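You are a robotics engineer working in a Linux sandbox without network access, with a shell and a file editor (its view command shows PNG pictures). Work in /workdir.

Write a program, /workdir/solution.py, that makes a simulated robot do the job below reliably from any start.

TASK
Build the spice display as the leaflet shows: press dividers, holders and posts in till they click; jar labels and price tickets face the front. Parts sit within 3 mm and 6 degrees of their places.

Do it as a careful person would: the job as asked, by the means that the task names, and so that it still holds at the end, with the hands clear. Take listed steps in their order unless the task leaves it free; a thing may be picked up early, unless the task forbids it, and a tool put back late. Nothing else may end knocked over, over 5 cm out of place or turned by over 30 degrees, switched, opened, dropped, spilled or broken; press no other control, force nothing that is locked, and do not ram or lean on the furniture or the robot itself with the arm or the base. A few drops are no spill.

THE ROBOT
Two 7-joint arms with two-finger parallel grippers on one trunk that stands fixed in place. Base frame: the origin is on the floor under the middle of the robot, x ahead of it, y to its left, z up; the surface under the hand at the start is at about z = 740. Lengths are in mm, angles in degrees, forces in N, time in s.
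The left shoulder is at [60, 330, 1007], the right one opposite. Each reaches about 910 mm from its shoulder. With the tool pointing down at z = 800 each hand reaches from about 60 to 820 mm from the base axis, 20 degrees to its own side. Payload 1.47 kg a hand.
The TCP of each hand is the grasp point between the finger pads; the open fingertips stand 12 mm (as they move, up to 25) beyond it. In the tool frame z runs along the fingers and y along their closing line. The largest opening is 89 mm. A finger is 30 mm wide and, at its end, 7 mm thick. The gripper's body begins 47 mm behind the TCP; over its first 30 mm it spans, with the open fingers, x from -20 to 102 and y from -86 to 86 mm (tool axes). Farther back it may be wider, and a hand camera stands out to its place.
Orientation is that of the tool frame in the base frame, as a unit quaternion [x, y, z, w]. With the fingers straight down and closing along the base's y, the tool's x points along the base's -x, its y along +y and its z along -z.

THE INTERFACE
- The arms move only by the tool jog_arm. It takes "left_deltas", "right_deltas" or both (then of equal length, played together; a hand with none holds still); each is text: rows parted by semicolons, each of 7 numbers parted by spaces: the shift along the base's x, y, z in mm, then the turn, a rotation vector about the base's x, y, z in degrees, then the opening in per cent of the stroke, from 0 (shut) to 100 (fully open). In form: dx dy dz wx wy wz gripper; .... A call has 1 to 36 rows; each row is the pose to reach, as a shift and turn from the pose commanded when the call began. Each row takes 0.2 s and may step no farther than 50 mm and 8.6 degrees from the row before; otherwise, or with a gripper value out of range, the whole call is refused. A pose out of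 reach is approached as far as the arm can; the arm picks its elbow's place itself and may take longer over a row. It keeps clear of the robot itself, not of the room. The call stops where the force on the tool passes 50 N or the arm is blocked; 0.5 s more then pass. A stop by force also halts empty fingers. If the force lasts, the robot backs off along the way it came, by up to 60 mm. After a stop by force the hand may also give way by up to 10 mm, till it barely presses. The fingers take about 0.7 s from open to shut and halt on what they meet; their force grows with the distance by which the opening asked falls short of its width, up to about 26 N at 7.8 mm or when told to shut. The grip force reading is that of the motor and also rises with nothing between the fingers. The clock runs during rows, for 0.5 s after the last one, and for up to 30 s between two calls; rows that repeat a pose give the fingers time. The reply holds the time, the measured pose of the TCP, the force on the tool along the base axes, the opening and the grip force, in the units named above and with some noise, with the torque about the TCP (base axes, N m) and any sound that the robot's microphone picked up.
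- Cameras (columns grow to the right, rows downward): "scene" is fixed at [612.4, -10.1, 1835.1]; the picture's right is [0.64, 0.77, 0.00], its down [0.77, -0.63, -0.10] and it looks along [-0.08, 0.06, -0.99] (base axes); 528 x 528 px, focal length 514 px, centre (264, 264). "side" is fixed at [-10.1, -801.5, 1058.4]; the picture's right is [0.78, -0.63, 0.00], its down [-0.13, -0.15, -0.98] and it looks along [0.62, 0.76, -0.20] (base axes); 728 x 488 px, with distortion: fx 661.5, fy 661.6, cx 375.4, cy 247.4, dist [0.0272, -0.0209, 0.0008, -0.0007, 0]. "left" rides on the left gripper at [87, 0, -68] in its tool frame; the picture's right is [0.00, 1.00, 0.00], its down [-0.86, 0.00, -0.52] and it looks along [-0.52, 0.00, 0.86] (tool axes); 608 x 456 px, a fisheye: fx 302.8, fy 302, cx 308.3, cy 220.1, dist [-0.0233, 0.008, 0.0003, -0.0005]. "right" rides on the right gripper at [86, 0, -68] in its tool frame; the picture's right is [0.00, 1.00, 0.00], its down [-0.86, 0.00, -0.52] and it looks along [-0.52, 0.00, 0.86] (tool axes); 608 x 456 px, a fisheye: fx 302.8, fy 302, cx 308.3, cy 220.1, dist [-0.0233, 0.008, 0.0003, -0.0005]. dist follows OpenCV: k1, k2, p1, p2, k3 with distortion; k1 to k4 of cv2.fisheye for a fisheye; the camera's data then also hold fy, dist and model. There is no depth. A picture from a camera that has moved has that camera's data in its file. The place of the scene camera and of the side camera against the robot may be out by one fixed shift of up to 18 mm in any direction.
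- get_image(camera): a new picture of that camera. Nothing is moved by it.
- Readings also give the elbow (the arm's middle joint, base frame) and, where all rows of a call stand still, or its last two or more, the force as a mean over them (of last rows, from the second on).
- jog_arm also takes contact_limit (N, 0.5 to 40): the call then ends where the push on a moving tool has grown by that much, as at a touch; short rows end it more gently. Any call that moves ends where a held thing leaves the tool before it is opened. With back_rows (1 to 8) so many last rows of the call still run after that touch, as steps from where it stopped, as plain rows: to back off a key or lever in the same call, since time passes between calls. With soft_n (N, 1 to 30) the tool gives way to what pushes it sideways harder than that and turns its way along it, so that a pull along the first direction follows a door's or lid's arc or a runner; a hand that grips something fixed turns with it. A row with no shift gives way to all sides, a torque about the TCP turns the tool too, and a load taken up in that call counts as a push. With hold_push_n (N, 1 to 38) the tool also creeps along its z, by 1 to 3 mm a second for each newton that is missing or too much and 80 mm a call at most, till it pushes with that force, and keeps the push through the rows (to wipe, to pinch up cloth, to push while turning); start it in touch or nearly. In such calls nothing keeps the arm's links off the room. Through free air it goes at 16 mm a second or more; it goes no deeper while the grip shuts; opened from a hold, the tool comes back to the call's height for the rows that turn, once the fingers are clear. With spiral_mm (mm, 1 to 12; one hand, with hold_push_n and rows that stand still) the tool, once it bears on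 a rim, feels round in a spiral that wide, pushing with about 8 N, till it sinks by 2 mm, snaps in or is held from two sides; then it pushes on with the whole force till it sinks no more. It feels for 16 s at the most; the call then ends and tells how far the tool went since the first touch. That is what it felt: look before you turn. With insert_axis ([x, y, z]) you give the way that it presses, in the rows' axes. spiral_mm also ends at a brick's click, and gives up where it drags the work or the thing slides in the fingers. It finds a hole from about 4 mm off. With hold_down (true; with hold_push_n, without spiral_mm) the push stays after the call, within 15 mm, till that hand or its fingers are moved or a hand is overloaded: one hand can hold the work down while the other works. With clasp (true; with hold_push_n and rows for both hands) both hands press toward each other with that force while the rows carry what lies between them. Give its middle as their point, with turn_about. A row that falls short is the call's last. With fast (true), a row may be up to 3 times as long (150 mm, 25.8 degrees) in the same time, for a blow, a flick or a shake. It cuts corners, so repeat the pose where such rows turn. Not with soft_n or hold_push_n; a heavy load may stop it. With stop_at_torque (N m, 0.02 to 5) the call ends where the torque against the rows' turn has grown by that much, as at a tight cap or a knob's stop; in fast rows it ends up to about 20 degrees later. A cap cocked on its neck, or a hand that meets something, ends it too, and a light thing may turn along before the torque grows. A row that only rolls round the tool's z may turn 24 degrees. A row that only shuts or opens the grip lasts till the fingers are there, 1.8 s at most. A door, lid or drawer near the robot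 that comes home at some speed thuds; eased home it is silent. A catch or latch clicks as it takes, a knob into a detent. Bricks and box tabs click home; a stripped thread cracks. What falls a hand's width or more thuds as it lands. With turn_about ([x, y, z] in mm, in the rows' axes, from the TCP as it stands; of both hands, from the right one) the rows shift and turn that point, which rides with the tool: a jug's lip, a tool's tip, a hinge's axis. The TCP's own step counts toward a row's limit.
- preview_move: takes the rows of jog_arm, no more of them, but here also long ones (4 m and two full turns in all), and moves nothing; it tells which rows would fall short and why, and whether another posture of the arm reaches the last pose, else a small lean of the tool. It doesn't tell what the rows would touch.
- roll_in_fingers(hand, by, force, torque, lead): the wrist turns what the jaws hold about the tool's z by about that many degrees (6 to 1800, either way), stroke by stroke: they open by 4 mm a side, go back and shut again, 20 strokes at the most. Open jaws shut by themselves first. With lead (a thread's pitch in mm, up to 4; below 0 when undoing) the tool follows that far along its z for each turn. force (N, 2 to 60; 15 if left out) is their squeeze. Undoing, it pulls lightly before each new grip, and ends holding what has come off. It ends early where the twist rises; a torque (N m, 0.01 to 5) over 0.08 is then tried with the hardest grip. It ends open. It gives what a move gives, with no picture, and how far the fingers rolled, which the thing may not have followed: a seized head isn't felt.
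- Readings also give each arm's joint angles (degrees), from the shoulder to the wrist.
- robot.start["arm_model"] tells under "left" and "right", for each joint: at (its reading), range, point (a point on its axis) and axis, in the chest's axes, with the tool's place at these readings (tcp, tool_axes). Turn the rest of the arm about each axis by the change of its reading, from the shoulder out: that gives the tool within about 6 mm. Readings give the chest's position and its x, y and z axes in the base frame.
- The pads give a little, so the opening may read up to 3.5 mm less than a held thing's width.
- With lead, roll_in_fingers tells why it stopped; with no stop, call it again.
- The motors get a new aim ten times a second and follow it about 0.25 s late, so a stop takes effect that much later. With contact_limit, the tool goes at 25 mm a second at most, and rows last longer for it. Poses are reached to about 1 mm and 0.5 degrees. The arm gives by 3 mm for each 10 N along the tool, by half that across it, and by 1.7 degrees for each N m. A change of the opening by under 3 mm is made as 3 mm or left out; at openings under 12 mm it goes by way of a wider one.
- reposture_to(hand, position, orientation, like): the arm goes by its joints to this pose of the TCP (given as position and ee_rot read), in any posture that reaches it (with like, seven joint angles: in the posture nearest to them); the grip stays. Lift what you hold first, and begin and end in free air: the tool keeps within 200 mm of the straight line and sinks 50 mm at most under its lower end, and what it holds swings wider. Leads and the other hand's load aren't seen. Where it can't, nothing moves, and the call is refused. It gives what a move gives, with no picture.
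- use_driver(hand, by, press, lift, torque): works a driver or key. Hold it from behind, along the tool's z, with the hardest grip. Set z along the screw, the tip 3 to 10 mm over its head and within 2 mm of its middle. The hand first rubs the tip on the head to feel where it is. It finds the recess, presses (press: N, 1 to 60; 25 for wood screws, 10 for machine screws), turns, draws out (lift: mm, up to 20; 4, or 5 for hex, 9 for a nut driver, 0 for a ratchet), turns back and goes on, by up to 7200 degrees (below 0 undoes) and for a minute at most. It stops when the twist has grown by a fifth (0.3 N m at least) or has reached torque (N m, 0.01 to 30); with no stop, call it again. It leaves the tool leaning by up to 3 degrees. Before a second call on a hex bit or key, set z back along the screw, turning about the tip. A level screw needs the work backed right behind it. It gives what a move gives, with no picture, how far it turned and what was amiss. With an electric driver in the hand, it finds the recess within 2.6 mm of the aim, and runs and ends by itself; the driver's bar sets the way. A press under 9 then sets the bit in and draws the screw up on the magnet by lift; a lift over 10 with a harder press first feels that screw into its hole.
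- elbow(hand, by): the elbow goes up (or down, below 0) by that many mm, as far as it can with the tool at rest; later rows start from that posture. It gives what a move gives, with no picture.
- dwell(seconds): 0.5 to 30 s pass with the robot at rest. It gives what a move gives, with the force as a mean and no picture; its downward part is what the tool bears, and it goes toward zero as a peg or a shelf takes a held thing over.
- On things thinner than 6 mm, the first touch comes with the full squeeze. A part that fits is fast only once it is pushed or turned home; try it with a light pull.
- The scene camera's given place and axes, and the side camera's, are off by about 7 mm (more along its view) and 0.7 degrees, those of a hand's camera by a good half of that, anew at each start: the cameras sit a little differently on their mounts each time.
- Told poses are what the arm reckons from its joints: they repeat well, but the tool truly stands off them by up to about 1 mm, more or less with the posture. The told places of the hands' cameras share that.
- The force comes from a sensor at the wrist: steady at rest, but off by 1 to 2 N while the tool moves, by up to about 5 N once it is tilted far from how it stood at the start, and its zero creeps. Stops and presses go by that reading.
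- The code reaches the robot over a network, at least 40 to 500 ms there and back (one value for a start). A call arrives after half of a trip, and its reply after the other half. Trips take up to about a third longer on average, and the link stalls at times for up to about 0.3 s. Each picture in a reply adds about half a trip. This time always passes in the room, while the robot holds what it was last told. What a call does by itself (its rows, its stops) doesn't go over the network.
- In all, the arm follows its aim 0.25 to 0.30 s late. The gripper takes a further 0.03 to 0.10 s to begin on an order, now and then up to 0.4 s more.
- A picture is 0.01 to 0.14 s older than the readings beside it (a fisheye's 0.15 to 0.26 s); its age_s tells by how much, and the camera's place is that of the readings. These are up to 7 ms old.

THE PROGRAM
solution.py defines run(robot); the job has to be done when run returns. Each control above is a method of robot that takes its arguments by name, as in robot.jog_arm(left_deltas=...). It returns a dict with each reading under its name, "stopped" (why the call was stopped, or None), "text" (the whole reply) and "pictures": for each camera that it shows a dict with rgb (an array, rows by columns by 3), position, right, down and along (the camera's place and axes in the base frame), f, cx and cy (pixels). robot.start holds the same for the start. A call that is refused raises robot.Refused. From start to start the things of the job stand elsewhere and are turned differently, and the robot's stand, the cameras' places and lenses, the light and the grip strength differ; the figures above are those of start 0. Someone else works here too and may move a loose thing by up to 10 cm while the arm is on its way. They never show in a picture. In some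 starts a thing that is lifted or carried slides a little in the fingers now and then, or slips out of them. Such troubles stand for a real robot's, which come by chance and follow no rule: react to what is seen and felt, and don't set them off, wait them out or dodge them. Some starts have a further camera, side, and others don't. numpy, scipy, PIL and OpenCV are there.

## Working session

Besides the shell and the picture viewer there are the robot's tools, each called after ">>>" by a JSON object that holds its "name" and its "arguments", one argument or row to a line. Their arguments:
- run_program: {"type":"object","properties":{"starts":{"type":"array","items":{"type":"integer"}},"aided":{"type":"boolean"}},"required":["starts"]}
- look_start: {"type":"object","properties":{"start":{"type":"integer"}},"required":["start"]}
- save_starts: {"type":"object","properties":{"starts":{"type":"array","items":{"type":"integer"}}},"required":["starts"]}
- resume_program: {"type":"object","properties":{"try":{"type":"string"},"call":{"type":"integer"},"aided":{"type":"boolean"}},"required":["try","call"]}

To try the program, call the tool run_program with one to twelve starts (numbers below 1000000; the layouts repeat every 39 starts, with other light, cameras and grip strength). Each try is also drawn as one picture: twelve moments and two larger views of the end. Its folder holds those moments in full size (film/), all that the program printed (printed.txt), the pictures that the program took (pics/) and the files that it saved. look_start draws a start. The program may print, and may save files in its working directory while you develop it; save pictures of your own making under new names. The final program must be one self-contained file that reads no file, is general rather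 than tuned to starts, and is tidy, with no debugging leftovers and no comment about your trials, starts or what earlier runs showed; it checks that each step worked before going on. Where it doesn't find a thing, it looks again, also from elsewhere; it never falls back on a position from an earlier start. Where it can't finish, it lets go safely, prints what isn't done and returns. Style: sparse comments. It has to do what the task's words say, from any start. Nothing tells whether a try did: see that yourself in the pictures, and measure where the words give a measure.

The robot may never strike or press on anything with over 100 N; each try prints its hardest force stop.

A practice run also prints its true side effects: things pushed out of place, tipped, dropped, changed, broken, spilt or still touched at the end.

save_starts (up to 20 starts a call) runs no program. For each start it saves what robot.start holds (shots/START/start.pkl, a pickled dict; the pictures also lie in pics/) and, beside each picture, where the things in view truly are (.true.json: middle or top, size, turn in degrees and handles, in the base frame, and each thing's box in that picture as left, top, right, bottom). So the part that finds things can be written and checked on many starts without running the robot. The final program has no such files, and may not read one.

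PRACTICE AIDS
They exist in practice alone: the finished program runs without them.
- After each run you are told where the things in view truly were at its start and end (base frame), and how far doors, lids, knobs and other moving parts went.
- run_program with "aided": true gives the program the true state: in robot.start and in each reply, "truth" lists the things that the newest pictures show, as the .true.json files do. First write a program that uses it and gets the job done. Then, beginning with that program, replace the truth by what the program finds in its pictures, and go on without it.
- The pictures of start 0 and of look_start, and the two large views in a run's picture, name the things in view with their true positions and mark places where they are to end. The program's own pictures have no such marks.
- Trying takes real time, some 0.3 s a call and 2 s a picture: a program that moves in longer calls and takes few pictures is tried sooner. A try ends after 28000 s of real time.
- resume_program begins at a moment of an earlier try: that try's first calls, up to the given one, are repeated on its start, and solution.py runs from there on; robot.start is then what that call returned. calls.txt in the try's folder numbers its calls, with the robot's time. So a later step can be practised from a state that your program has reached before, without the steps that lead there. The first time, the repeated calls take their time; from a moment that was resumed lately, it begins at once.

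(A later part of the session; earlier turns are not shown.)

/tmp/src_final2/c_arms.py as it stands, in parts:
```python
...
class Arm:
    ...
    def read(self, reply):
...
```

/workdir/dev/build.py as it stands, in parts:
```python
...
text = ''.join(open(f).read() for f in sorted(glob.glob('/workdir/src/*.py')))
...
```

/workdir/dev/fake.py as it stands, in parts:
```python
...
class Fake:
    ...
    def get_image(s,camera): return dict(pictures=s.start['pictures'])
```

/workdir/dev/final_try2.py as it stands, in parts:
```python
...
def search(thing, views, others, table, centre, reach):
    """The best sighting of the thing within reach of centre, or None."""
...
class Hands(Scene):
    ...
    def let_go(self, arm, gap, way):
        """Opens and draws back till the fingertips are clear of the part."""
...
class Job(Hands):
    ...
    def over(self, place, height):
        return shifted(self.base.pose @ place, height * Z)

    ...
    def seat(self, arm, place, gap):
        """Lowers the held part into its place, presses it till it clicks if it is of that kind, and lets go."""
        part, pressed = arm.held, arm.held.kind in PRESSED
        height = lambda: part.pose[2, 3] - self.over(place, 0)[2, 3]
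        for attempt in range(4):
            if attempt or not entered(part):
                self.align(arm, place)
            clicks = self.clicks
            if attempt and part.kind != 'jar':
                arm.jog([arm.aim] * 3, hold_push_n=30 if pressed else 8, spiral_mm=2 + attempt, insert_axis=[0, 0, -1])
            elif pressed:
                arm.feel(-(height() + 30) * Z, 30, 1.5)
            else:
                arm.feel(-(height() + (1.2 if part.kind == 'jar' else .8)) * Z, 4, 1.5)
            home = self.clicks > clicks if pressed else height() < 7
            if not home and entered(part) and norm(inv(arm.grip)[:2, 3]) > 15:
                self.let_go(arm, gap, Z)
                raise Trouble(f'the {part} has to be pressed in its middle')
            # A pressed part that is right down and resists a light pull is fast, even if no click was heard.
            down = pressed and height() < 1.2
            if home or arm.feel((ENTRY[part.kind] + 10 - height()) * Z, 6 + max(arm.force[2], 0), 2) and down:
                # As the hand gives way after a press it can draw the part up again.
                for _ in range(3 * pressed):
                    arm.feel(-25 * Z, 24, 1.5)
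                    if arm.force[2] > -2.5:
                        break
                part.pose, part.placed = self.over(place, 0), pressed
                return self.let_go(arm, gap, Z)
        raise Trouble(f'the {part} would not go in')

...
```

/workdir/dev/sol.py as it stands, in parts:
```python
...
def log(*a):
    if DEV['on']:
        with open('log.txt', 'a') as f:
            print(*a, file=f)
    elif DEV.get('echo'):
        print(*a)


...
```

View /tmp/m.png

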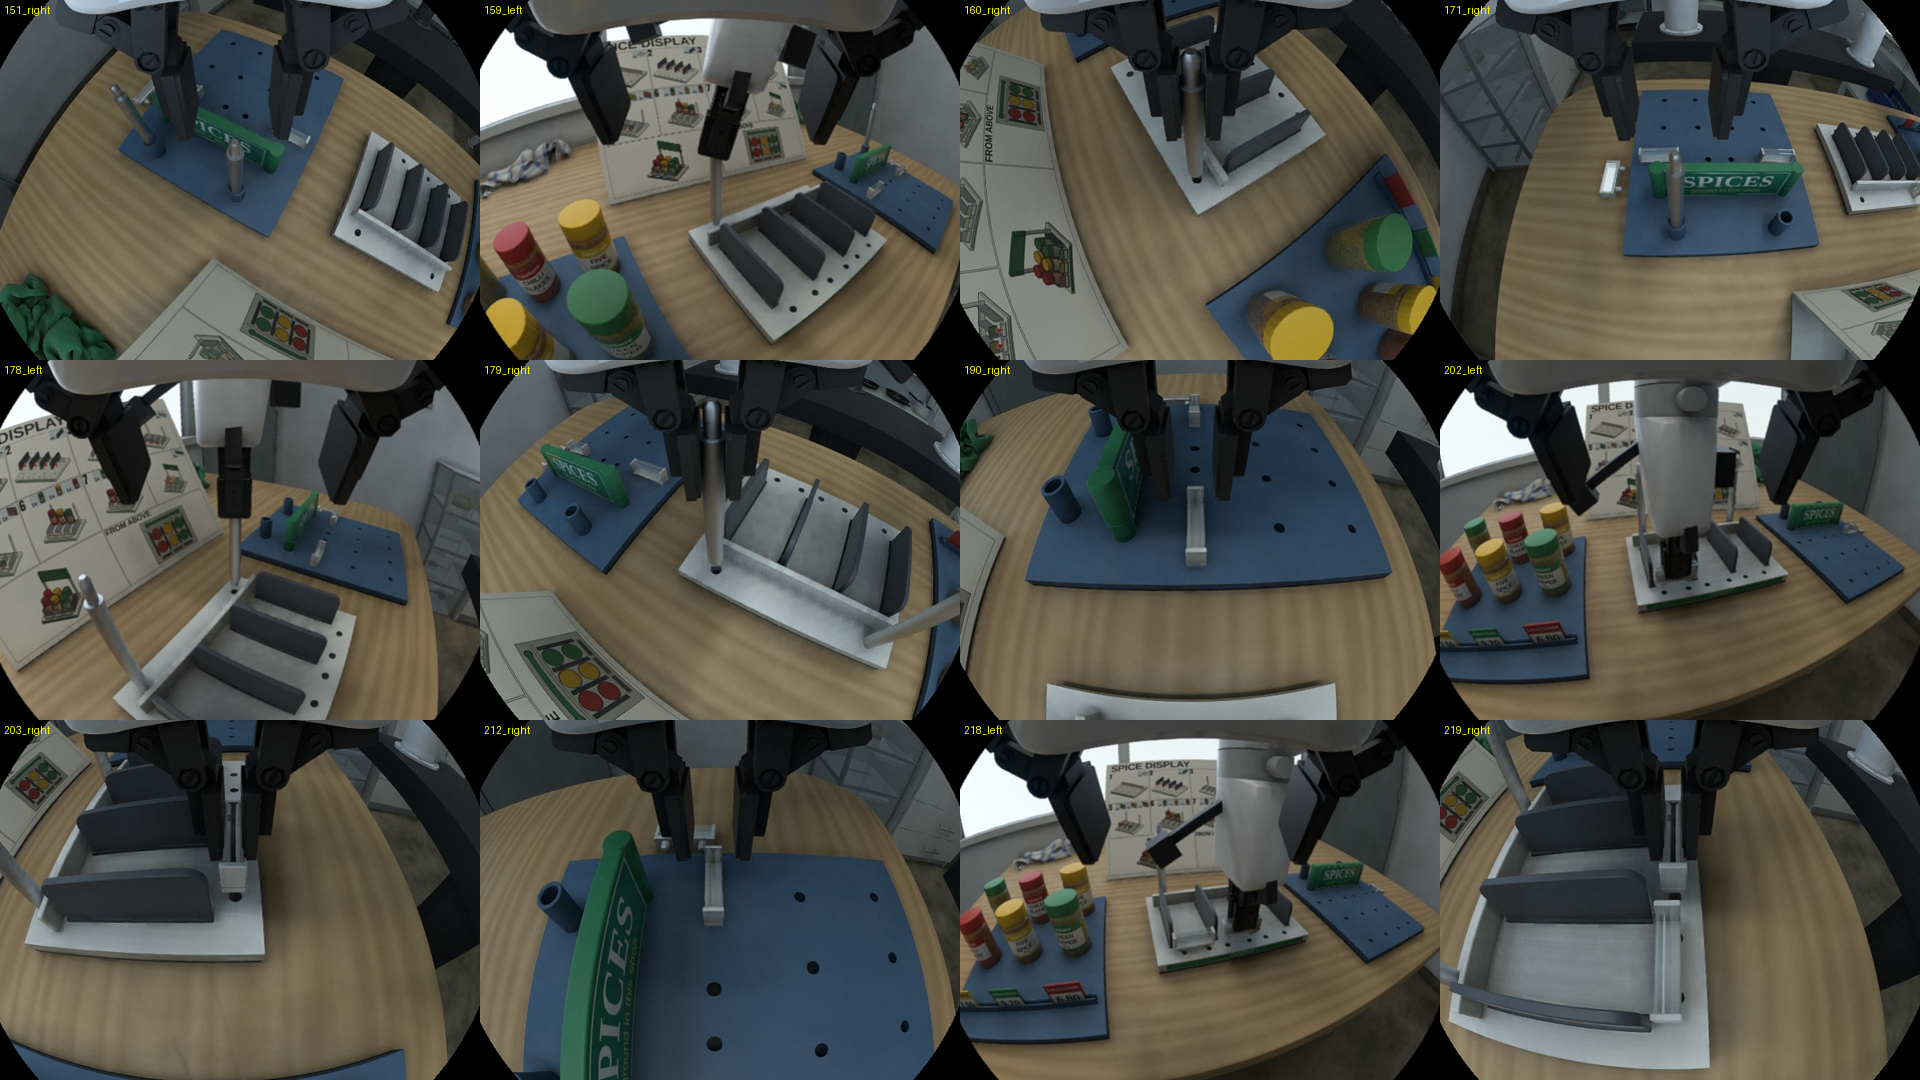

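```bash
cd /workdir; cat > solution.py <<'E'
def run(robot):
    print(robot.start['text'])
    robot.get_image(camera='left'); robot.get_image(camera='right')
E
sed -n 255,300p src/c_arms.py; grep -n "click" src/c_arms.py
```

```text
        like = self.posture(self.pose)
        if like is not None and abs(like - self.q).max() > np.radians(20):
            self.rig.call('reposture_to', hand=self.side, position=self.pose[:3, 3].tolist(), like=np.degrees(like).tolist(),
                          orientation=Rotation.from_matrix(self.pose[:3, :3]).as_quat().tolist())
            self.aim = self.pose

    def tidy(self):
        if self.held or abs(self.q[2]) < np.radians(45):
            return
        like = self.posture(self.pose)
        if like is None or abs(like - self.q).max() > np.radians(80) or self.room(self.pose, self.obstacles(), 60) < 60:
            self.park()
        else:
            self.straighten()

    def travel(self, goal):
        if not self.other.held and norm((goal - self.other.pose)[:2, 3]) < 125:
            self.other.park()
        self.tidy()
        way = self.route(goal)
        # A load is not swung high over the other hand if that can make room.
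        if way and self.held and not (self.other.held or self.other.parked()):
            way = way if max(T[2, 3] for T in way) < max(self.aim[2, 3], goal[2, 3]) + 150 else None
        for arm in (self.other, self):
            if way is None and not arm.parked() and (arm is self or not arm.held):
                arm.park()
                way = self.route(goal)
        try:
            if (way := way if way is not None else self.route(goal, 8)) is None:
                raise Trouble(f'the {self.side} arm has no free way')
            self.follow(way)
        except Trouble as trouble:
            self.barred += [goal] * (not isinstance(trouble, Slipped))
            raise

    def parked(self):
        return norm(self.pose[:3, 3] - self.home[:3, 3]) < 20

    def go_home(self):
        for goal in (self.home, pose(self.home[:3, 3], self.pose[:3, :3])):
            if (way := self.route(goal)) is not None:
                self.follow(way)
                self.straighten()
                return True
        return False

387:        self.robot, self.things, self.table, self.clicks = robot, [], 740.0, 0
399:        self.clicks += sum('snap' in line or 'click' in line for line in reply['text'].split('\n') if 'heard' in line)
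```

>>> {"name": "resume_program", "arguments": {
  "try": "037_start303",
  "call": 184
}}

```text
start 303: the program ran to its end; ended at 522 s after 2 calls; force stops 0; side effects: ticket holder is still touched; picture: runs/038_start303/film.png
truly, at the start (base frame, mm): header sign middle [614.0, -290.0, 779.0], turned -90.0 degrees; red price ticket middle [445.0, 227.0, 770.0], turned -88.0 degrees; chilli flake jar middle [641.0, 315.0, 794.0], turned -74.0 degrees; chilli flake jar middle [538.0, 391.0, 794.0], turned -110.0 degrees; yellow price ticket middle [438.0, 387.0, 770.0], turned -88.0 degrees; five spice jar middle [645.0, 235.0, 794.0], turned -80.0 degrees; five spice jar middle [541.0, 311.0, 794.0], turned -63.0 degrees; green price ticket middle [441.0, 307.0, 770.0], turned -88.0 degrees; green pepper jar middle [649.0, 402.0, 794.0], turned 173.0 degrees; green pepper jar middle [545.0, 231.0, 794.0], turned -105.0 degrees; lane divider middle [468.0, -212.0, 768.0], turned -90.0 degrees; lane divider middle [468.0, -264.0, 768.0], turned -90.0 degrees; lane divider middle [468.0, -316.0, 768.0], turned -90.0 degrees; lane divider middle [468.0, -368.0, 768.0], turned -90.0 degrees; ticket holder middle [563.0, -208.0, 758.0], turned -90.0 degrees; ticket holder middle [588.0, -434.0, 746.0], turned -3.0 degrees
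truly, at the end (base frame, mm): header sign middle [614.0, -290.0, 779.0], turned -90.0 degrees; red price ticket middle [445.0, 227.0, 770.0], turned -88.0 degrees; chilli flake jar middle [641.0, 315.0, 794.0], turned -74.0 degrees; chilli flake jar middle [538.0, 391.0, 794.0], turned -110.0 degrees; yellow price ticket middle [438.0, 387.0, 770.0], turned -88.0 degrees; five spice jar middle [645.0, 235.0, 794.0], turned -80.0 degrees; five spice jar middle [541.0, 311.0, 794.0], turned -63.0 degrees; green price ticket middle [441.0, 307.0, 770.0], turned -88.0 degrees; green pepper jar middle [649.0, 402.0, 794.0], turned 173.0 degrees; green pepper jar middle [545.0, 231.0, 794.0], turned -105.0 degrees; lane divider middle [560.0, 97.0, 774.0], turned -90.0 degrees; lane divider middle [560.0, 39.0, 774.0], turned -90.0 degrees; lane divider middle [560.0, -19.0, 774.0], turned -90.0 degrees; lane divider middle [560.0, -77.0, 774.0], turned -90.0 degrees; ticket holder middle [501.0, 71.0, 772.0], turned -90.0 degrees; ticket holder middle [588.0, -434.0, 746.0], turned -3.0 degrees
t: 521.3
left_position: [382.8, 100.4, 944.0]
left_ee_rot: [0.128, 0.964, -0.031, 0.23]
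left_contact_force: [0.0, -0.3, 0.3]
left_ft_torque: [0.02, 0.02, 0.02]
left_finger_gap: 88.7
left_finger_force: 0.1
left_joint angles: [32.6, -28.1, 5.8, 156.7, -16.5, 27.2, -143.7]
left_elbow: [-20.1, 375.1, 1290.0]
right_position: [498.4, 10.0, 792.6]
right_ee_rot: [0.707, 0.708, -0.001, 0.002]
right_contact_force: [-0.7, 0.1, 0.5]
right_ft_torque: [-0.01, -0.1, 0.09]
right_finger_gap: 9.2
right_finger_force: 27.4
right_joint angles: [18.9, 31.0, 20.9, 107.4, -15.7, 44.4, -41.8]
right_elbow: [236.8, -250.0, 1233.0]
right joints allow a turn about the tool's z of: [260.0, -160.0]
chest position: [0.0, 0.0, 1006.9]
chest axes: [[1.0, 0.0, 0.0], [0.0, 1.0, 0.0], [0.0, 0.0, 1.0]]
heard: snap
stopped in row 16 (right hand): the force on the tool changed by as much as was asked; the commanded pose now lies on the row's line, as far along as the tool got
```

```bash
cd /workdir; cp dev/final_try2.py solution.py; ls -d runs/038*; ls runs/038*/pics
```

```text
runs/038_start303
223_left.json
223_left.png
224_right.json
224_right.png
```

```bash
cd /workdir; grep -h -B2 -A4 "^seat holder" runs/031_start105/log.txt | cut -c1-200 | head -26; sed -n 240,253p src/c_arms.py; python3 - <<'E'
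import re,glob,collections
R=collections.defaultdict(list)
for f in glob.glob('runs/0[23][14-9]*/log.txt'):
    if not re.search('02[89]|03',f[5:8]): continue
    L=open(f).read().split('\n')
    for i,l in enumerate(L):
        m=re.match(r'seat (divider|post|holder) True \(\S+ \S+ (\S+).*\) \(\S+ \S+ (\S+)',l)
        if m:
            z=lambda s: re.search(r'\((\S+) (\S+) (\S+) y',s).groups()
            p0=[float(x) for x in z(L[i-1])] if ' jog ' in L[i-1] else None
            if not p0: continue
            h0=float(m[2])-float(m[3]); j=i+1; hs=[]
            while ' 24 ' in L[j].split(']')[-1]:
                p=[float(x) for x in z(L[j])]; hs.append(round(h0+p[2]-p0[2],1)); j+=1
            R[m[1]].append((round(h0,1),hs,f[5:17]))
for k,v in R.items():
    print(k,len(v),'first',sorted(x[0] for x in v)[::max(1,len(v)//12)],sorted(x[0] for x in v)[-5:]); e=sorted((x[1][-1],x[0],x[2]) for x in v if x[1]); print('  last',[x[0] for x in e][::max(1,len(e)//12)],e[-7:])
E
```

```text
  #165 t460 jog r (447.9 218.1 798.9 y-90 t0) F[0.2 0.  0. ] g8.8 q[35, 56, 33, 68, -30, 65, -21]   
  #166 t464 jog r (448.6 218.6 794.0 y-90 t0) F[ 0.  -0.2  2.9] g9.2 q[35, 57, 33, 68, -30, 64, -21] 30 row 18 (right hand): touch 
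seat holder False (448.8 218.7 763.7 y-0.1 t0.3) (448.4 217.9 757.4 y-0.1 t0.0)
  #167 t467 jog r (448.1 218.3 804.8 y-90 t0) F[ 0.2 -0.1 -0.1] g8.8 q[35, 56, 33, 67, -30, 65, -21] 6  
  #168 t468 jog r (448.3 217.3 805.7 y-90 t0) F[ 0.   0.1 -0.2] g8.8 q[35, 56, 33, 68, -30, 65, -21]   
  #169 view 40 left eye [582. 444. 927.]
  #170 view 41 right eye [448. 309. 879.]
--
  #171 t472 jog r (447.6 217.3 798.0 y-90 t0) F[0.1 0.  0.2] g8.8 q[35, 56, 33, 68, -30, 64, -21]   
  #172 t476 jog r (448.2 218.6 787.1 y-90 t0) F[-0.2 -0.7  1.1] g8.8 q[35, 57, 32, 68, -30, 63, -21] 30 3 [0, 0, -1] row 3 (right hand): it sank and bears again, or is held from two sides the right to
seat holder True (448.5 218.8 757.1 y-0.1 t0.2) (448.4 217.9 757.4 y-0.2 t0.0)
  #173 t479 jog r (448.2 218.7 787.1 y-90 t0) F[-0.1 -0.2  0.7] g8.8 q[35, 57, 32, 68, -30, 63, -21] 24 row 11 (right hand): touch 
  #174 t481 jog r (448.2 218.7 787.1 y-90 t0) F[ 0.1 -0.1  0.4] g24.8 q[35, 57, 32, 68, -30, 63, -21]   
  #175 t483 jog r (448.9 218.3 826.8 y-90 t0) F[0.3 0.  0.1] g24.8 q[35, 54, 33, 67, -28, 67, -22]   
STEP holder 2 483.0 175 72.99 1012.89
--
  #187 t512 jog r (448.7 160.6 799.0 y-90 t0) F[0.4 0.  0.2] g8.8 q[26, 46, 34, 86, -29, 56, -22]   
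  #188 t516 jog r (448.4 160.7 793.5 y-90 t0) F[-0.4 -0.7  2. ] g8.8 q[26, 47, 34, 86, -29, 56, -22] 30 row 16 (right hand): touch 
seat holder False (448.7 160.6 763.2 y-0.0 t0.3) (448.3 160.1 757.4 y-0.2 t0.0)
  #189 t518 jog r (448.2 160.5 804.8 y-90 t0) F[ 0.  -0.2  0. ] g8.8 q[26, 46, 34, 86, -29, 57, -22] 6  
  #190 t519 jog r (448.3 160.5 806.1 y-90 t0) F[0.  0.  0.1] g8.8 q[26, 46, 34, 85, -28, 58, -22]   
  #191 view 45 left eye [673. 217. 971.]
  #192 view 46 right eye [449. 252. 879.]
--
  #193 t523 jog r (448.0 160.2 798.6 y-90 t0) F[0.2 0.  0.1] g8.8 q[26, 47, 34, 86, -29, 57, -22]   
  #194 t530 jog r (448.4 160.7 786.8 y-90 t0) F[-0.7 -0.7  1.4] g8.8 q[27, 48, 33, 86, -29, 56, -22] 30 3 [0, 0, -1] row 3 (right hand): it sank and bears again, or is held from two sides the right to
    def line(self, goal, step=20.0):
        if not same(self.aim, goal):
            self.follow(glide(self.aim, goal, step=step) + [goal])

    def feel(self, way, force, speed):
        """Moves by that vector, at most speed mm a row, till the push has grown by force."""
        n = int(np.clip(np.ceil(norm(way) / speed), 1, 35))
        return self.jog([shifted(self.aim, way * i / n) for i in [*range(1, n + 1), n]], contact_limit=force)

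    def set_gap(self, gap, rows=1):
        self.opening = float(np.clip(100 * gap / STROKE, 0, 100))
        self.jog([self.aim] * rows)

    def straighten(self):
divider 147 first [-2.1, -0.5, -0.3, -0.2, -0.1, -0.1, 0.0, 0.0, 0.1, 0.2, 0.2, 0.4, 0.6] [0.5, 0.5, 0.6, 0.7, 0.7]
  last [-2.2, -0.5, -0.3, -0.2, -0.1, -0.1, 0.0, 0.0, 0.1, 0.2, 0.2, 0.4, 0.6] [(0.5, 0.5, '028_start80/'), (0.5, 0.5, '028_start84/'), (0.5, 0.5, '034_start216'), (0.5, 0.5, '036_start252'), (0.6, 0.6, '036_start265'), (0.7, 0.7, '031_start113'), (0.7, 0.7, '036_start241')]
post 74 first [-15.8, -15.2, -14.7, -13.4, -13.0, -12.2, -11.0, -9.6, -9.0, -8.5, -7.1, -3.0, -1.5] [-2.8, -2.8, -2.2, -1.5, -0.7]
  last [-25.2, -24.1, -23.6, -22.1, -21.0, -17.9, -16.6, -13.6, -12.0, -9.8, -8.9, -4.5, -1.7] [(-3.3, -3.0, '028_start80/'), (-3.3, -2.8, '031_start116'), (-3.3, -2.2, '031_start110'), (-3.1, -2.9, '028_start92/'), (-3.0, -2.8, '031_start111'), (-1.7, -1.5, '031_start114'), (-1.1, -0.7, '031_start114')]
holder 110 first [-1.1, -0.7, -0.5, -0.4, -0.3, -0.2, -0.2, -0.1, 0.0, 0.1, 0.1, 0.3, 1.7] [0.5, 0.9, 1.5, 1.7, 2.7]
  last [-1.1, -0.7, -0.5, -0.4, -0.3, -0.2, -0.2, -0.1, -0.1, 0.0, 0.1, 0.2, 0.9] [(0.3, 0.3, '036_start254'), (0.3, 0.3, '036_start254'), (0.4, 0.4, '036_start236'), (0.4, 0.4, '036_start244'), (0.5, 0.5, '036_start270'), (0.9, 0.9, '028_start80/'), (2.7, 2.7, '034_start210')]
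```

```bash
cd /workdir; python3 - <<'E'
import sys; sys.path.insert(0,'/tmp'); from ed import sub
sub('src/f_job.py',"""                part.pose, part.placed = self.over(place, 0), pressed
                return self.let_go(arm, gap, Z)
""","""                if not pressed or height() < 3.5:
                    part.pose, part.placed = self.over(place, 0), pressed
                    return self.let_go(arm, gap, Z)
""")
E
python3 dev/build.py final; diff dev/final_try2.py solution.py; python3 -c "import solution; print('ok')"; cp solution.py dev/final_try3.py
python3 - <<'E'
from PIL import Image, ImageDraw
S=Image.new('RGB',(4*440,3*330))
for i in range(12):
    import glob
    f=sorted(glob.glob(f'/workdir/runs/037_start{300+i}/pics/*_right.png')+glob.glob(f'/workdir/runs/037_start{300+i}/pics/*_left.png'),key=lambda s:int(s.split('/')[-1].split('_')[0]))
    im=Image.open(f[-2]).convert('RGB').rotate(180).crop((84,90,524,420)); ImageDraw.Draw(im).text((4,4),str(300+i),fill=(255,255,0)); S.paste(im,(i%4*440,i//4*330))
S.save('/tmp/m.png')
E
```

```text
2299 lines
2227,2228c2227,2229
<                 part.pose, part.placed = self.over(place, 0), pressed
<                 return self.let_go(arm, gap, Z)
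---
>                 if not pressed or height() < 3.5:
>                     part.pose, part.placed = self.over(place, 0), pressed
>                     return self.let_go(arm, gap, Z)
ok
```

View /tmp/m.png

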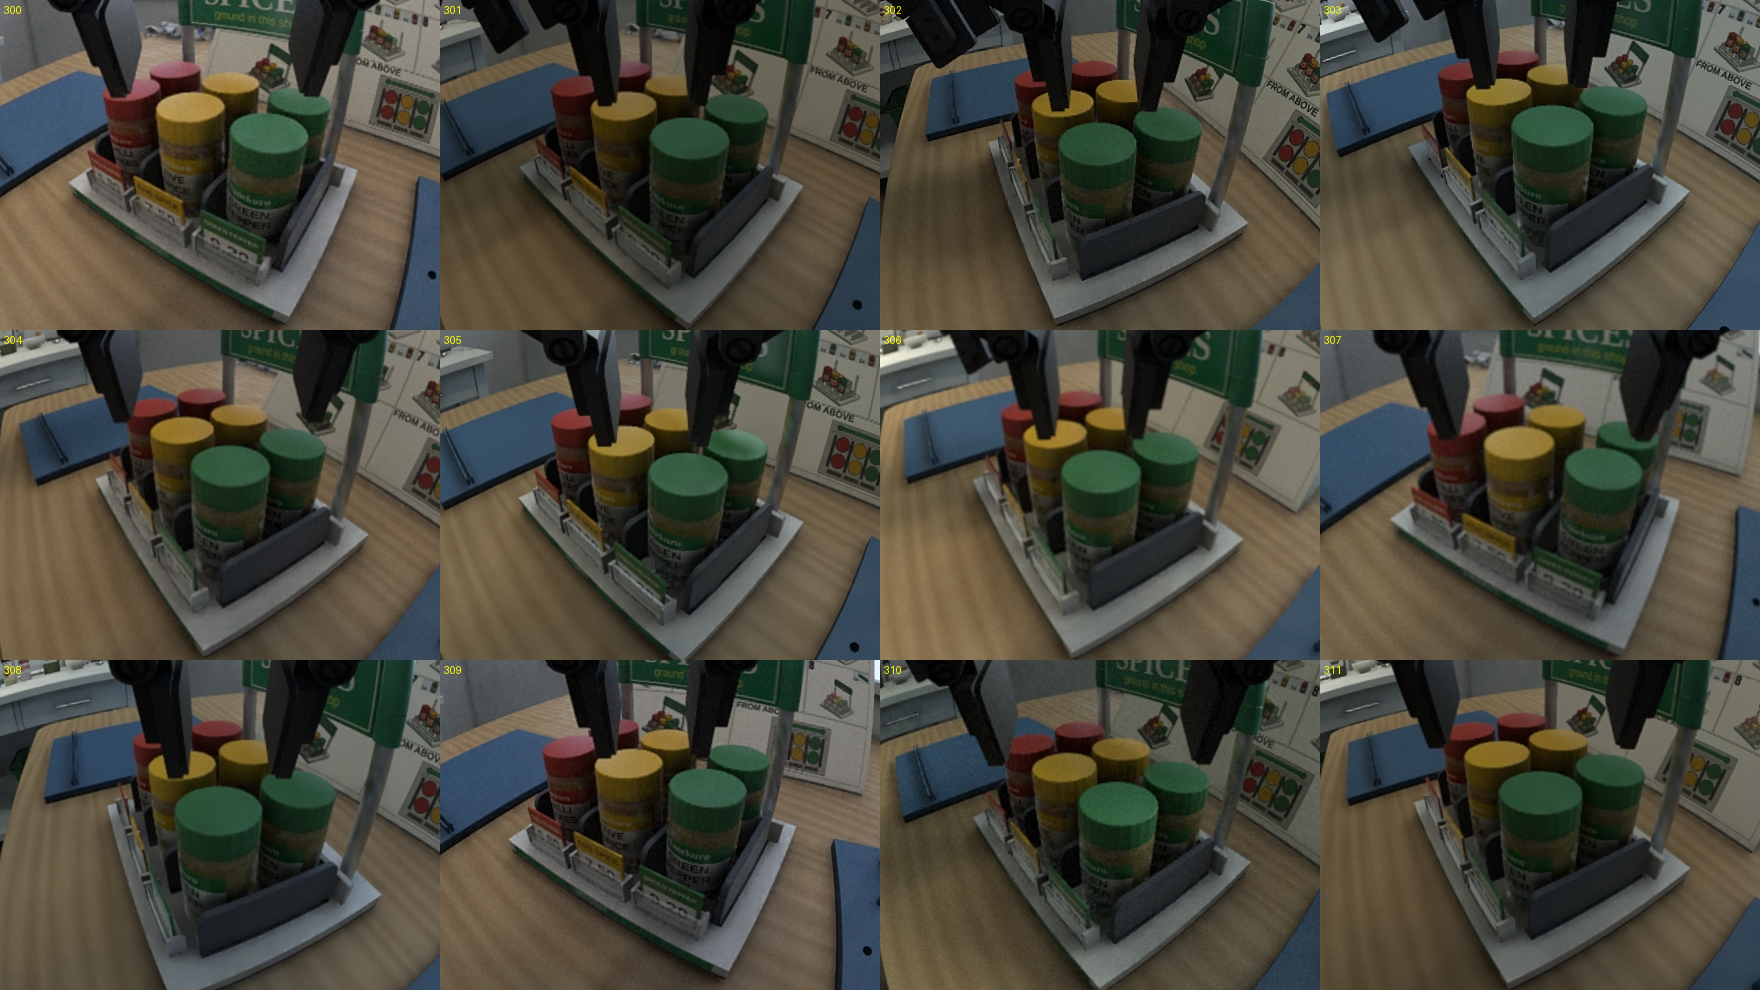

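>>> {"name": "run_program", "arguments": {
  "starts": [312,313,314,315,316,317]
}}

```text
start 312: the program ran to its end; ended at 1243 s after 501 calls; force stops 0; side effects: none; picture: runs/039_start312/film.png
truly, at the start (base frame, mm): header sign middle [614.0, -290.0, 779.0], turned -90.0 degrees; red price ticket middle [448.0, 230.0, 770.0], turned -90.0 degrees; chilli flake jar middle [648.0, 310.0, 794.0], turned -76.0 degrees; chilli flake jar middle [548.0, 390.0, 794.0], turned -112.0 degrees; yellow price ticket middle [448.0, 390.0, 770.0], turned -90.0 degrees; five spice jar middle [648.0, 230.0, 794.0], turned -82.0 degrees; five spice jar middle [548.0, 310.0, 794.0], turned -65.0 degrees; green price ticket middle [448.0, 310.0, 770.0], turned -90.0 degrees; green pepper jar middle [648.0, 390.0, 794.0], turned -100.0 degrees; green pepper jar middle [548.0, 230.0, 794.0], turned -107.0 degrees; lane divider middle [468.0, -212.0, 768.0], turned -90.0 degrees; lane divider middle [468.0, -264.0, 768.0], turned -90.0 degrees; lane divider middle [468.0, -316.0, 768.0], turned -90.0 degrees; lane divider middle [468.0, -368.0, 768.0], turned -90.0 degrees; ticket holder middle [563.0, -208.0, 758.0], turned -90.0 degrees; ticket holder middle [563.0, -290.0, 758.0], turned -90.0 degrees
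truly, at the end (base frame, mm): header sign middle [637.0, 11.0, 901.0], turned -90.0 degrees; red price ticket middle [499.0, 68.0, 780.0], turned -90.0 degrees; chilli flake jar middle [588.0, 69.0, 800.0], turned -91.0 degrees; chilli flake jar middle [537.0, 68.0, 800.0], turned -89.0 degrees; yellow price ticket middle [499.0, 11.0, 780.0], turned -90.0 degrees; five spice jar middle [538.0, 10.0, 800.0], turned -90.0 degrees; five spice jar middle [589.0, 11.0, 800.0], turned -90.0 degrees; green price ticket middle [499.0, -48.0, 780.0], turned -90.0 degrees; green pepper jar middle [537.0, -47.0, 800.0], turned -90.0 degrees; green pepper jar middle [590.0, -47.0, 800.0], turned -90.0 degrees; lane divider middle [560.0, 97.0, 774.0], turned -90.0 degrees; lane divider middle [560.0, 39.0, 774.0], turned -90.0 degrees; lane divider middle [560.0, -19.0, 774.0], turned -90.0 degrees; lane divider middle [560.0, -77.0, 774.0], turned -90.0 degrees; ticket holder middle [498.0, 11.0, 764.0], turned -90.0 degrees; ticket holder middle [498.0, 69.0, 764.0], turned -90.0 degrees
The display is built.

start 313: the program ran to its end; ended at 1298 s after 532 calls; force stops 0; side effects: none; picture: runs/039_start313/film.png
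truly, at the start (base frame, mm): header sign middle [664.0, -240.0, 779.0], turned -90.0 degrees; red price ticket middle [498.0, 280.0, 770.0], turned -90.0 degrees; chilli flake jar middle [698.0, 360.0, 794.0], turned -76.0 degrees; chilli flake jar middle [598.0, 440.0, 794.0], turned -112.0 degrees; yellow price ticket middle [498.0, 440.0, 770.0], turned -90.0 degrees; five spice jar middle [698.0, 280.0, 794.0], turned -82.0 degrees; five spice jar middle [598.0, 360.0, 794.0], turned -65.0 degrees; green price ticket middle [498.0, 360.0, 770.0], turned -90.0 degrees; green pepper jar middle [698.0, 440.0, 794.0], turned -100.0 degrees; green pepper jar middle [598.0, 280.0, 794.0], turned -107.0 degrees; lane divider middle [518.0, -162.0, 768.0], turned -90.0 degrees; lane divider middle [518.0, -214.0, 768.0], turned -90.0 degrees; lane divider middle [518.0, -266.0, 768.0], turned -90.0 degrees; lane divider middle [518.0, -318.0, 768.0], turned -90.0 degrees; ticket holder middle [613.0, -158.0, 758.0], turned -90.0 degrees; ticket holder middle [689.0, -385.0, 746.0], turned -18.0 degrees
truly, at the end (base frame, mm): header sign middle [686.0, 61.0, 901.0], turned -90.0 degrees; red price ticket middle [549.0, 118.0, 780.0], turned -90.0 degrees; chilli flake jar middle [639.0, 117.0, 800.0], turned -86.0 degrees; chilli flake jar middle [588.0, 118.0, 800.0], turned -90.0 degrees; yellow price ticket middle [549.0, 60.0, 780.0], turned -90.0 degrees; five spice jar middle [587.0, 60.0, 800.0], turned -90.0 degrees; five spice jar middle [639.0, 60.0, 800.0], turned -90.0 degrees; green price ticket middle [548.0, 3.0, 780.0], turned -90.0 degrees; green pepper jar middle [587.0, 2.0, 800.0], turned -90.0 degrees; green pepper jar middle [639.0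, 2.0, 800.0], turned -91.0 degrees; lane divider middle [610.0, 147.0, 774.0], turned -90.0 degrees; lane divider middle [610.0, 89.0, 774.0], turned -90.0 degrees; lane divider middle [610.0, 31.0, 774.0], turned -90.0 degrees; lane divider middle [610.0, -27.0, 774.0], turned -90.0 degrees; ticket holder middle [548.0, 119.0, 764.0], turned -90.0 degrees; ticket holder middle [548.0, 3.0, 764.0], turned 90.0 degrees
The display is built.

start 314: the program ran to its end; ended at 1673 s after 623 calls; force stops 0; side effects: none; picture: runs/039_start314/film.png
truly, at the start (base frame, mm): header sign middle [694.0, -336.0, 779.0], turned 90.0 degrees; red price ticket middle [539.0, 179.0, 770.0], turned -88.0 degrees; chilli flake jar middle [736.0, 265.0, 794.0], turned -74.0 degrees; chilli flake jar middle [634.0, 342.0, 794.0], turned -110.0 degrees; yellow price ticket middle [534.0, 339.0, 770.0], turned -88.0 degrees; five spice jar middle [739.0, 185.0, 794.0], turned -80.0 degrees; five spice jar middle [636.0, 262.0, 794.0], turned -63.0 degrees; green price ticket middle [536.0, 259.0, 770.0], turned -88.0 degrees; green pepper jar middle [734.0, 345.0, 794.0], turned -98.0 degrees; green pepper jar middle [639.0, 182.0, 794.0], turned -105.0 degrees; lane divider middle [568.0, -262.0, 768.0], turned -90.0 degrees; lane divider middle [568.0, -314.0, 768.0], turned -90.0 degrees; lane divider middle [568.0, -366.0, 768.0], turned -90.0 degrees; lane divider middle [568.0, -418.0, 768.0], turned -90.0 degrees; ticket holder middle [703.0, -195.0, 746.0], turned 15.0 degrees; ticket holder middle [663.0, -340.0, 758.0], turned -90.0 degrees
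truly, at the end (base frame, mm): header sign middle [736.0, -39.0, 901.0], turned 90.0 degrees; red price ticket middle [599.0, 18.0, 780.0], turned -90.0 degrees; chilli flake jar middle [690.0, 18.0, 800.0], turned -89.0 degrees; chilli flake jar middle [638.0, 18.0, 800.0], turned -90.0 degrees; yellow price ticket middle [599.0, -40.0, 780.0], turned -90.0 degrees; five spice jar middle [637.0, -39.0, 800.0], turned -89.0 degrees; five spice jar middle [690.0, -40.0, 800.0], turned -91.0 degrees; green price ticket middle [599.0, -97.0, 780.0], turned -90.0 degrees; green pepper jar middle [638.0, -97.0, 800.0], turned -90.0 degrees; green pepper jar middle [690.0, -97.0, 800.0], turned -89.0 degrees; lane divider middle [660.0, 47.0, 774.0], turned -90.0 degrees; lane divider middle [660.0, -11.0, 774.0], turned -90.0 degrees; lane divider middle [660.0, -69.0, 774.0], turned -90.0 degrees; lane divider middle [660.0, -127.0, 774.0], turned -90.0 degrees; ticket holder middle [598.0, 18.0, 764.0], turned 90.0 degrees; ticket holder middle [598.0, -39.0, 764.0], turned -90.0 degrees
The display is built.

start 315: the program ran to its end; ended at 1379 s after 488 calls; force stops 0; side effects: none; picture: runs/039_start315/film.png
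truly, at the start (base frame, mm): header sign middle [664.0, -240.0, 779.0], turned -90.0 degrees; red price ticket middle [498.0, 280.0, 770.0], turned -90.0 degrees; chilli flake jar middle [698.0, 360.0, 794.0], turned -76.0 degrees; chilli flake jar middle [598.0, 440.0, 794.0], turned -112.0 degrees; yellow price ticket middle [498.0, 440.0, 770.0], turned -90.0 degrees; five spice jar middle [698.0, 280.0, 794.0], turned -82.0 degrees; five spice jar middle [598.0, 360.0, 794.0], turned -65.0 degrees; green price ticket middle [498.0, 360.0, 770.0], turned -90.0 degrees; green pepper jar middle [698.0, 440.0, 794.0], turned -100.0 degrees; green pepper jar middle [598.0, 280.0, 794.0], turned -107.0 degrees; lane divider middle [518.0, -162.0, 768.0], turned -90.0 degrees; lane divider middle [518.0, -214.0, 768.0], turned -90.0 degrees; lane divider middle [518.0, -266.0, 768.0], turned -90.0 degrees; lane divider middle [518.0, -318.0, 768.0], turned -90.0 degrees; ticket holder middle [711.0, -89.0, 746.0], turned 6.0 degrees; ticket holder middle [673.0, -382.0, 746.0], turned -11.0 degrees
truly, at the end (base frame, mm): header sign middle [686.0, 61.0, 901.0], turned -90.0 degrees; red price ticket middle [548.0, 118.0, 780.0], turned -90.0 degrees; chilli flake jar middle [639.0, 118.0, 800.0], turned -91.0 degrees; chilli flake jar middle [587.0, 119.0, 800.0], turned -90.0 degrees; yellow price ticket middle [549.0, 61.0, 780.0], turned -90.0 degrees; five spice jar middle [587.0, 61.0, 800.0], turned -91.0 degrees; five spice jar middle [640.0, 60.0, 800.0], turned -90.0 degrees; green price ticket middle [548.0, 3.0, 780.0], turned -90.0 degrees; green pepper jar middle [587.0, 2.0, 800.0], turned -91.0 degrees; green pepper jar middle [640.0, 2.0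, 800.0], turned -90.0 degrees; lane divider middle [610.0, 147.0, 774.0], turned -90.0 degrees; lane divider middle [610.0, 89.0, 774.0], turned -90.0 degrees; lane divider middle [610.0, 31.0, 774.0], turned -90.0 degrees; lane divider middle [610.0, -27.0, 774.0], turned -90.0 degrees; ticket holder middle [548.0, 2.0, 764.0], turned 90.0 degrees; ticket holder middle [548.0, 60.0, 764.0], turned 90.0 degrees
The display is built.

start 316: the program ran to its end; ended at 1289 s after 490 calls; force stops 0; side effects: none; picture: runs/039_start316/film.png
truly, at the start (base frame, mm): header sign middle [538.0, -159.0, 779.0], turned -70.0 degrees; red price ticket middle [398.0, 280.0, 770.0], turned -90.0 degrees; chilli flake jar middle [598.0, 360.0, 794.0], turned -76.0 degrees; chilli flake jar middle [498.0, 440.0, 794.0], turned -112.0 degrees; yellow price ticket middle [398.0, 440.0, 770.0], turned -90.0 degrees; five spice jar middle [598.0, 280.0, 794.0], turned -82.0 degrees; five spice jar middle [498.0, 360.0, 794.0], turned -65.0 degrees; green price ticket middle [398.0, 360.0, 770.0], turned -90.0 degrees; green pepper jar middle [598.0, 440.0, 794.0], turned -100.0 degrees; green pepper jar middle [498.0, 280.0, 794.0], turned -107.0 degrees; lane divider middle [404.0, -181.0, 768.0], turned -78.0 degrees; lane divider middle [415.0, -232.0, 768.0], turned -78.0 degrees; lane divider middle [425.0, -282.0, 768.0], turned -78.0 degrees; lane divider middle [436.0, -333.0, 768.0], turned -78.0 degrees; ticket holder middle [496.0, -157.0, 758.0], turned -78.0 degrees; ticket holder middle [513.0, -237.0, 758.0], turned -78.0 degrees
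truly, at the end (base frame, mm): header sign middle [587.0, 61.0, 901.0], turned -90.0 degrees; red price ticket middle [449.0, 119.0, 780.0], turned -90.0 degrees; chilli flake jar middle [539.0, 118.0, 800.0], turned -90.0 degrees; chilli flake jar middle [487.0, 118.0, 800.0], turned -91.0 degrees; yellow price ticket middle [448.0, 60.0, 780.0], turned -90.0 degrees; five spice jar middle [487.0, 61.0, 800.0], turned -89.0 degrees; five spice jar middle [540.0, 61.0, 800.0], turned -90.0 degrees; green price ticket middle [448.0, 2.0, 780.0], turned -90.0 degrees; green pepper jar middle [487.0, 3.0, 800.0], turned -89.0 degrees; green pepper jar middle [539.0, 4.0, 800.0], turned -89.0 degrees; lane divider middle [510.0, 147.0, 774.0], turned -90.0 degrees; lane divider middle [510.0, 89.0, 774.0], turned -90.0 degrees; lane divider middle [510.0, 31.0, 774.0], turned -90.0 degrees; lane divider middle [510.0, -27.0, 774.0], turned -90.0 degrees; ticket holder middle [448.0, 3.0, 764.0], turned -90.0 degrees; ticket holder middle [448.0, 119.0, 764.0], turned -90.0 degrees
The display is built.

start 317: the program ran to its end; ended at 1174 s after 487 calls; force stops 0; side effects: none; picture: runs/039_start317/film.png
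truly, at the start (base frame, mm): header sign middle [664.0, -290.0, 779.0], turned -90.0 degrees; red price ticket middle [498.0, 230.0, 770.0], turned -90.0 degrees; chilli flake jar middle [698.0, 310.0, 794.0], turned -76.0 degrees; chilli flake jar middle [598.0, 390.0, 794.0], turned -112.0 degrees; yellow price ticket middle [498.0, 390.0, 770.0], turned -90.0 degrees; five spice jar middle [698.0, 230.0, 794.0], turned -82.0 degrees; five spice jar middle [598.0, 310.0, 794.0], turned -65.0 degrees; green price ticket middle [498.0, 310.0, 770.0], turned -90.0 degrees; green pepper jar middle [698.0, 390.0, 794.0], turned -100.0 degrees; green pepper jar middle [598.0, 230.0, 794.0], turned -107.0 degrees; lane divider middle [518.0, -212.0, 768.0], turned -90.0 degrees; lane divider middle [518.0, -264.0, 768.0], turned -90.0 degrees; lane divider middle [518.0, -316.0, 768.0], turned -90.0 degrees; lane divider middle [518.0, -368.0, 768.0], turned -90.0 degrees; ticket holder middle [613.0, -208.0, 758.0], turned -90.0 degrees; ticket holder middle [613.0, -290.0, 758.0], turned -90.0 degrees
truly, at the end (base frame, mm): header sign middle [686.0, 10.0, 901.0], turned -90.0 degrees; red price ticket middle [549.0, 69.0, 780.0], turned -90.0 degrees; chilli flake jar middle [639.0, 68.0, 800.0], turned -90.0 degrees; chilli flake jar middle [588.0, 69.0, 800.0], turned -91.0 degrees; yellow price ticket middle [549.0, 11.0, 780.0], turned -90.0 degrees; five spice jar middle [587.0, 11.0, 800.0], turned -91.0 degrees; five spice jar middle [639.0, 11.0, 800.0], turned -91.0 degrees; green price ticket middle [548.0, -47.0, 780.0], turned -91.0 degrees; green pepper jar middle [586.0, -47.0, 800.0], turned -91.0 degrees; green pepper jar middle [639.0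, -48.0, 800.0], turned -90.0 degrees; lane divider middle [610.0, 98.0, 774.0], turned -90.0 degrees; lane divider middle [610.0, 40.0, 774.0], turned -90.0 degrees; lane divider middle [610.0, -18.0, 774.0], turned -90.0 degrees; lane divider middle [609.0, -76.0, 774.0], turned -90.0 degrees; ticket holder middle [548.0, 12.0, 764.0], turned -90.0 degrees; ticket holder middle [548.0, 70.0, 764.0], turned -90.0 degrees
The display is built.
```

```bash
cd /workdir; cmp solution.py dev/final_try3.py && cmp solution.py runs/039_start312/solution.py && echo same; python3 - <<'E'
from PIL import Image, ImageDraw
import glob
def pics(d): return sorted(glob.glob(d+'/pics/*_right.png')+glob.glob(d+'/pics/*_left.png'),key=lambda s:int(s.split('/')[-1].split('_')[0]))
S=Image.new('RGB',(4*440,3*330))
for i in range(6):
    f=pics(f'/workdir/runs/039_start{312+i}')
    for j,k in enumerate((-3,-2)):
        n=2*i+j; im=Image.open(f[k]).convert('RGB').rotate(180).crop((84,90,524,420)); ImageDraw.Draw(im).text((4,4),str(312+i),fill=(255,255,0)); S.paste(im,(n%4*440,n//4*330))
S.save('/tmp/m.png')
for d in sorted(glob.glob('/workdir/runs/037_start30[89]')+glob.glob('/workdir/runs/037_start31*')+glob.glob('/workdir/runs/039_*')):
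    L=[l.split() for l in open(d+'/calls.txt')]
    long=[(a[0],a[1]) for a,b in zip(L[1:],L) if float(a[1])-float(b[1])>14]
    print(d[-3:],len(pics(d)),len(L),long)
E
```

```text
same
308 129 529 [('51', '174.2'), ('192', '564.0'), ('239', '724.1')]
309 121 490 [('50', '158.1')]
310 132 534 [('58', '211.3')]
311 115 469 [('55', '164.3')]
312 124 501 [('60', '188.7')]
313 135 532 [('52', '164.2')]
314 151 623 [('55', '170.8'), ('538', '1436.2')]
315 119 488 [('59', '198.9')]
316 122 490 [('58', '195.2')]
317 119 487 [('53', '160.8')]
```

View /tmp/m.png

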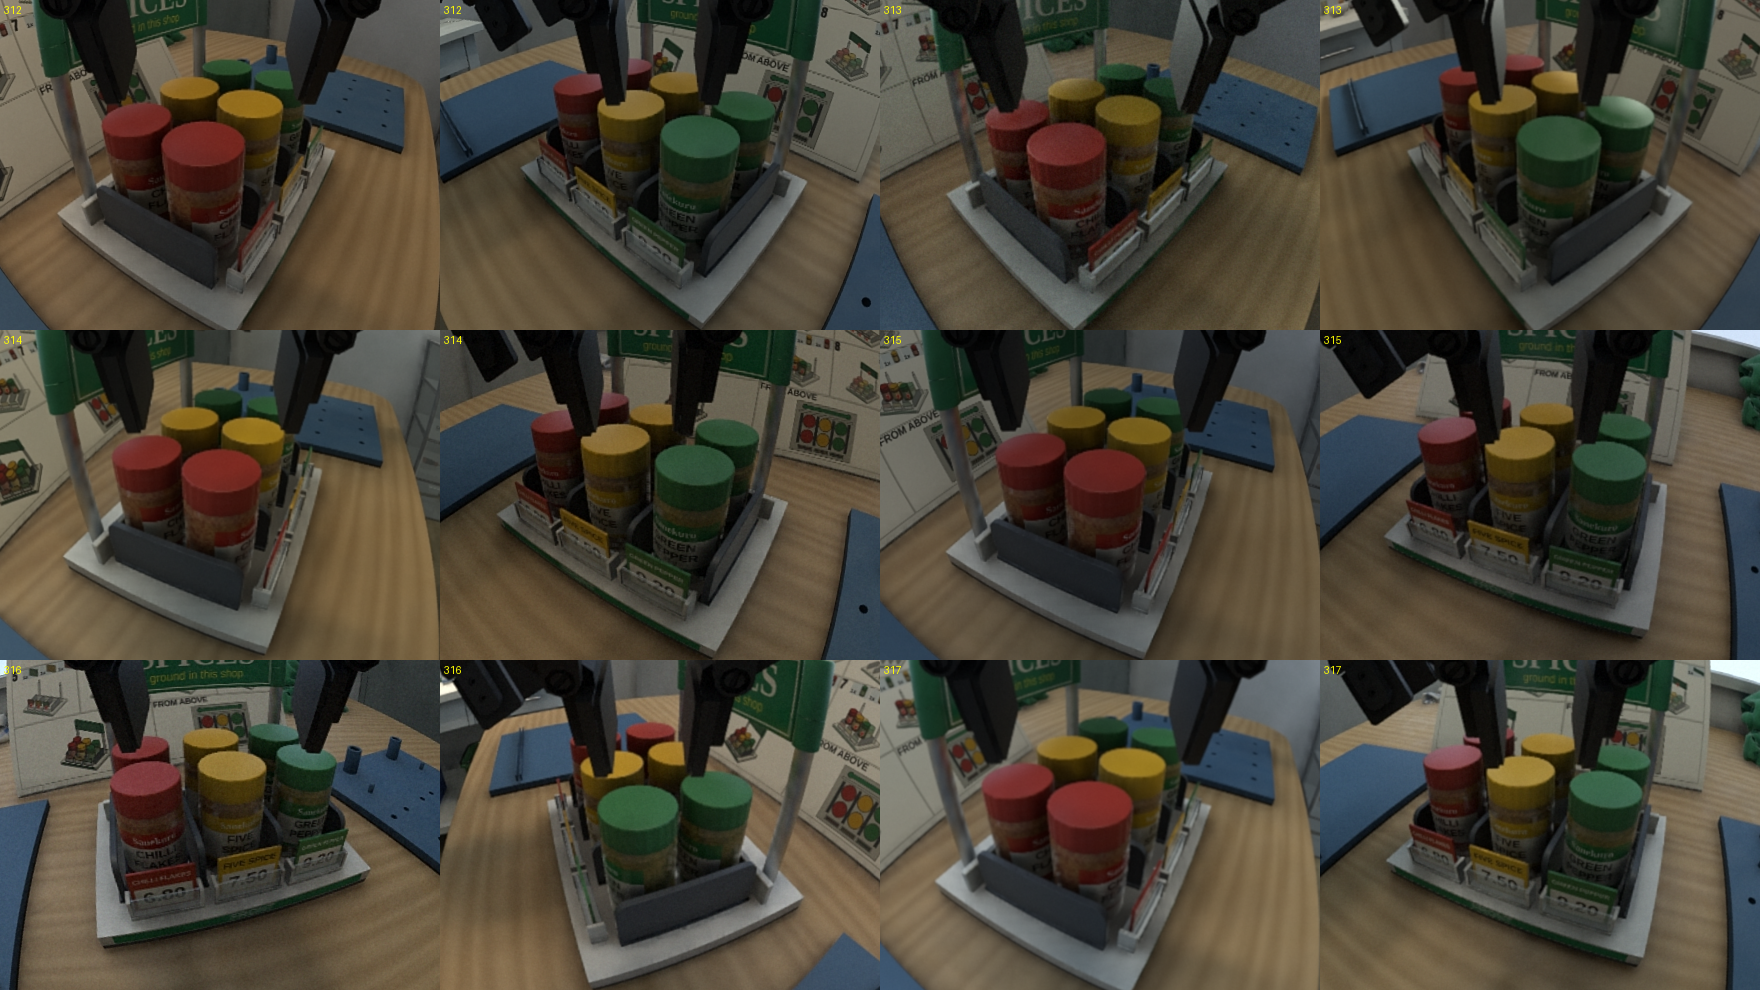

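```bash
cd /workdir; python3 - <<'E'
from PIL import Image, ImageDraw
import glob
def pics(d): return sorted(glob.glob(d+'/pics/*_right.png')+glob.glob(d+'/pics/*_left.png')+glob.glob(d+'/pics/*_scene.png'),key=lambda s:int(s.split('/')[-1].split('_')[0]))
rows=[]
for d,c in (('037_start308',192),('037_start308',239),('039_start314',538)):
    d='/workdir/runs/'+d; f=pics(d); L=[l.split() for l in open(d+'/calls.txt')]
    gets=[int(l[0]) for l in L if l[3]=='get_image']; f=f[len(f)-len(gets):]
    k=sum(g<c for g in gets); rows.append([(gets[j],f[j]) for j in (k-7,k-6,k-5,k-4,k-2,k)])
S=Image.new('RGB',(6*330,3*270))
for r,row in enumerate(rows):
    for j,(g,p) in enumerate(row):
        im=Image.open(p).convert('RGB').rotate(180).crop((44,15,564,440)).resize((330,270)); ImageDraw.Draw(im).text((4,4),f'{p.split("/")[3][-3:]} call {g}',fill=(255,255,0)); S.paste(im,(j*330,r*270))
S.save('/tmp/m.png')
E
```

```text
(no output)
```

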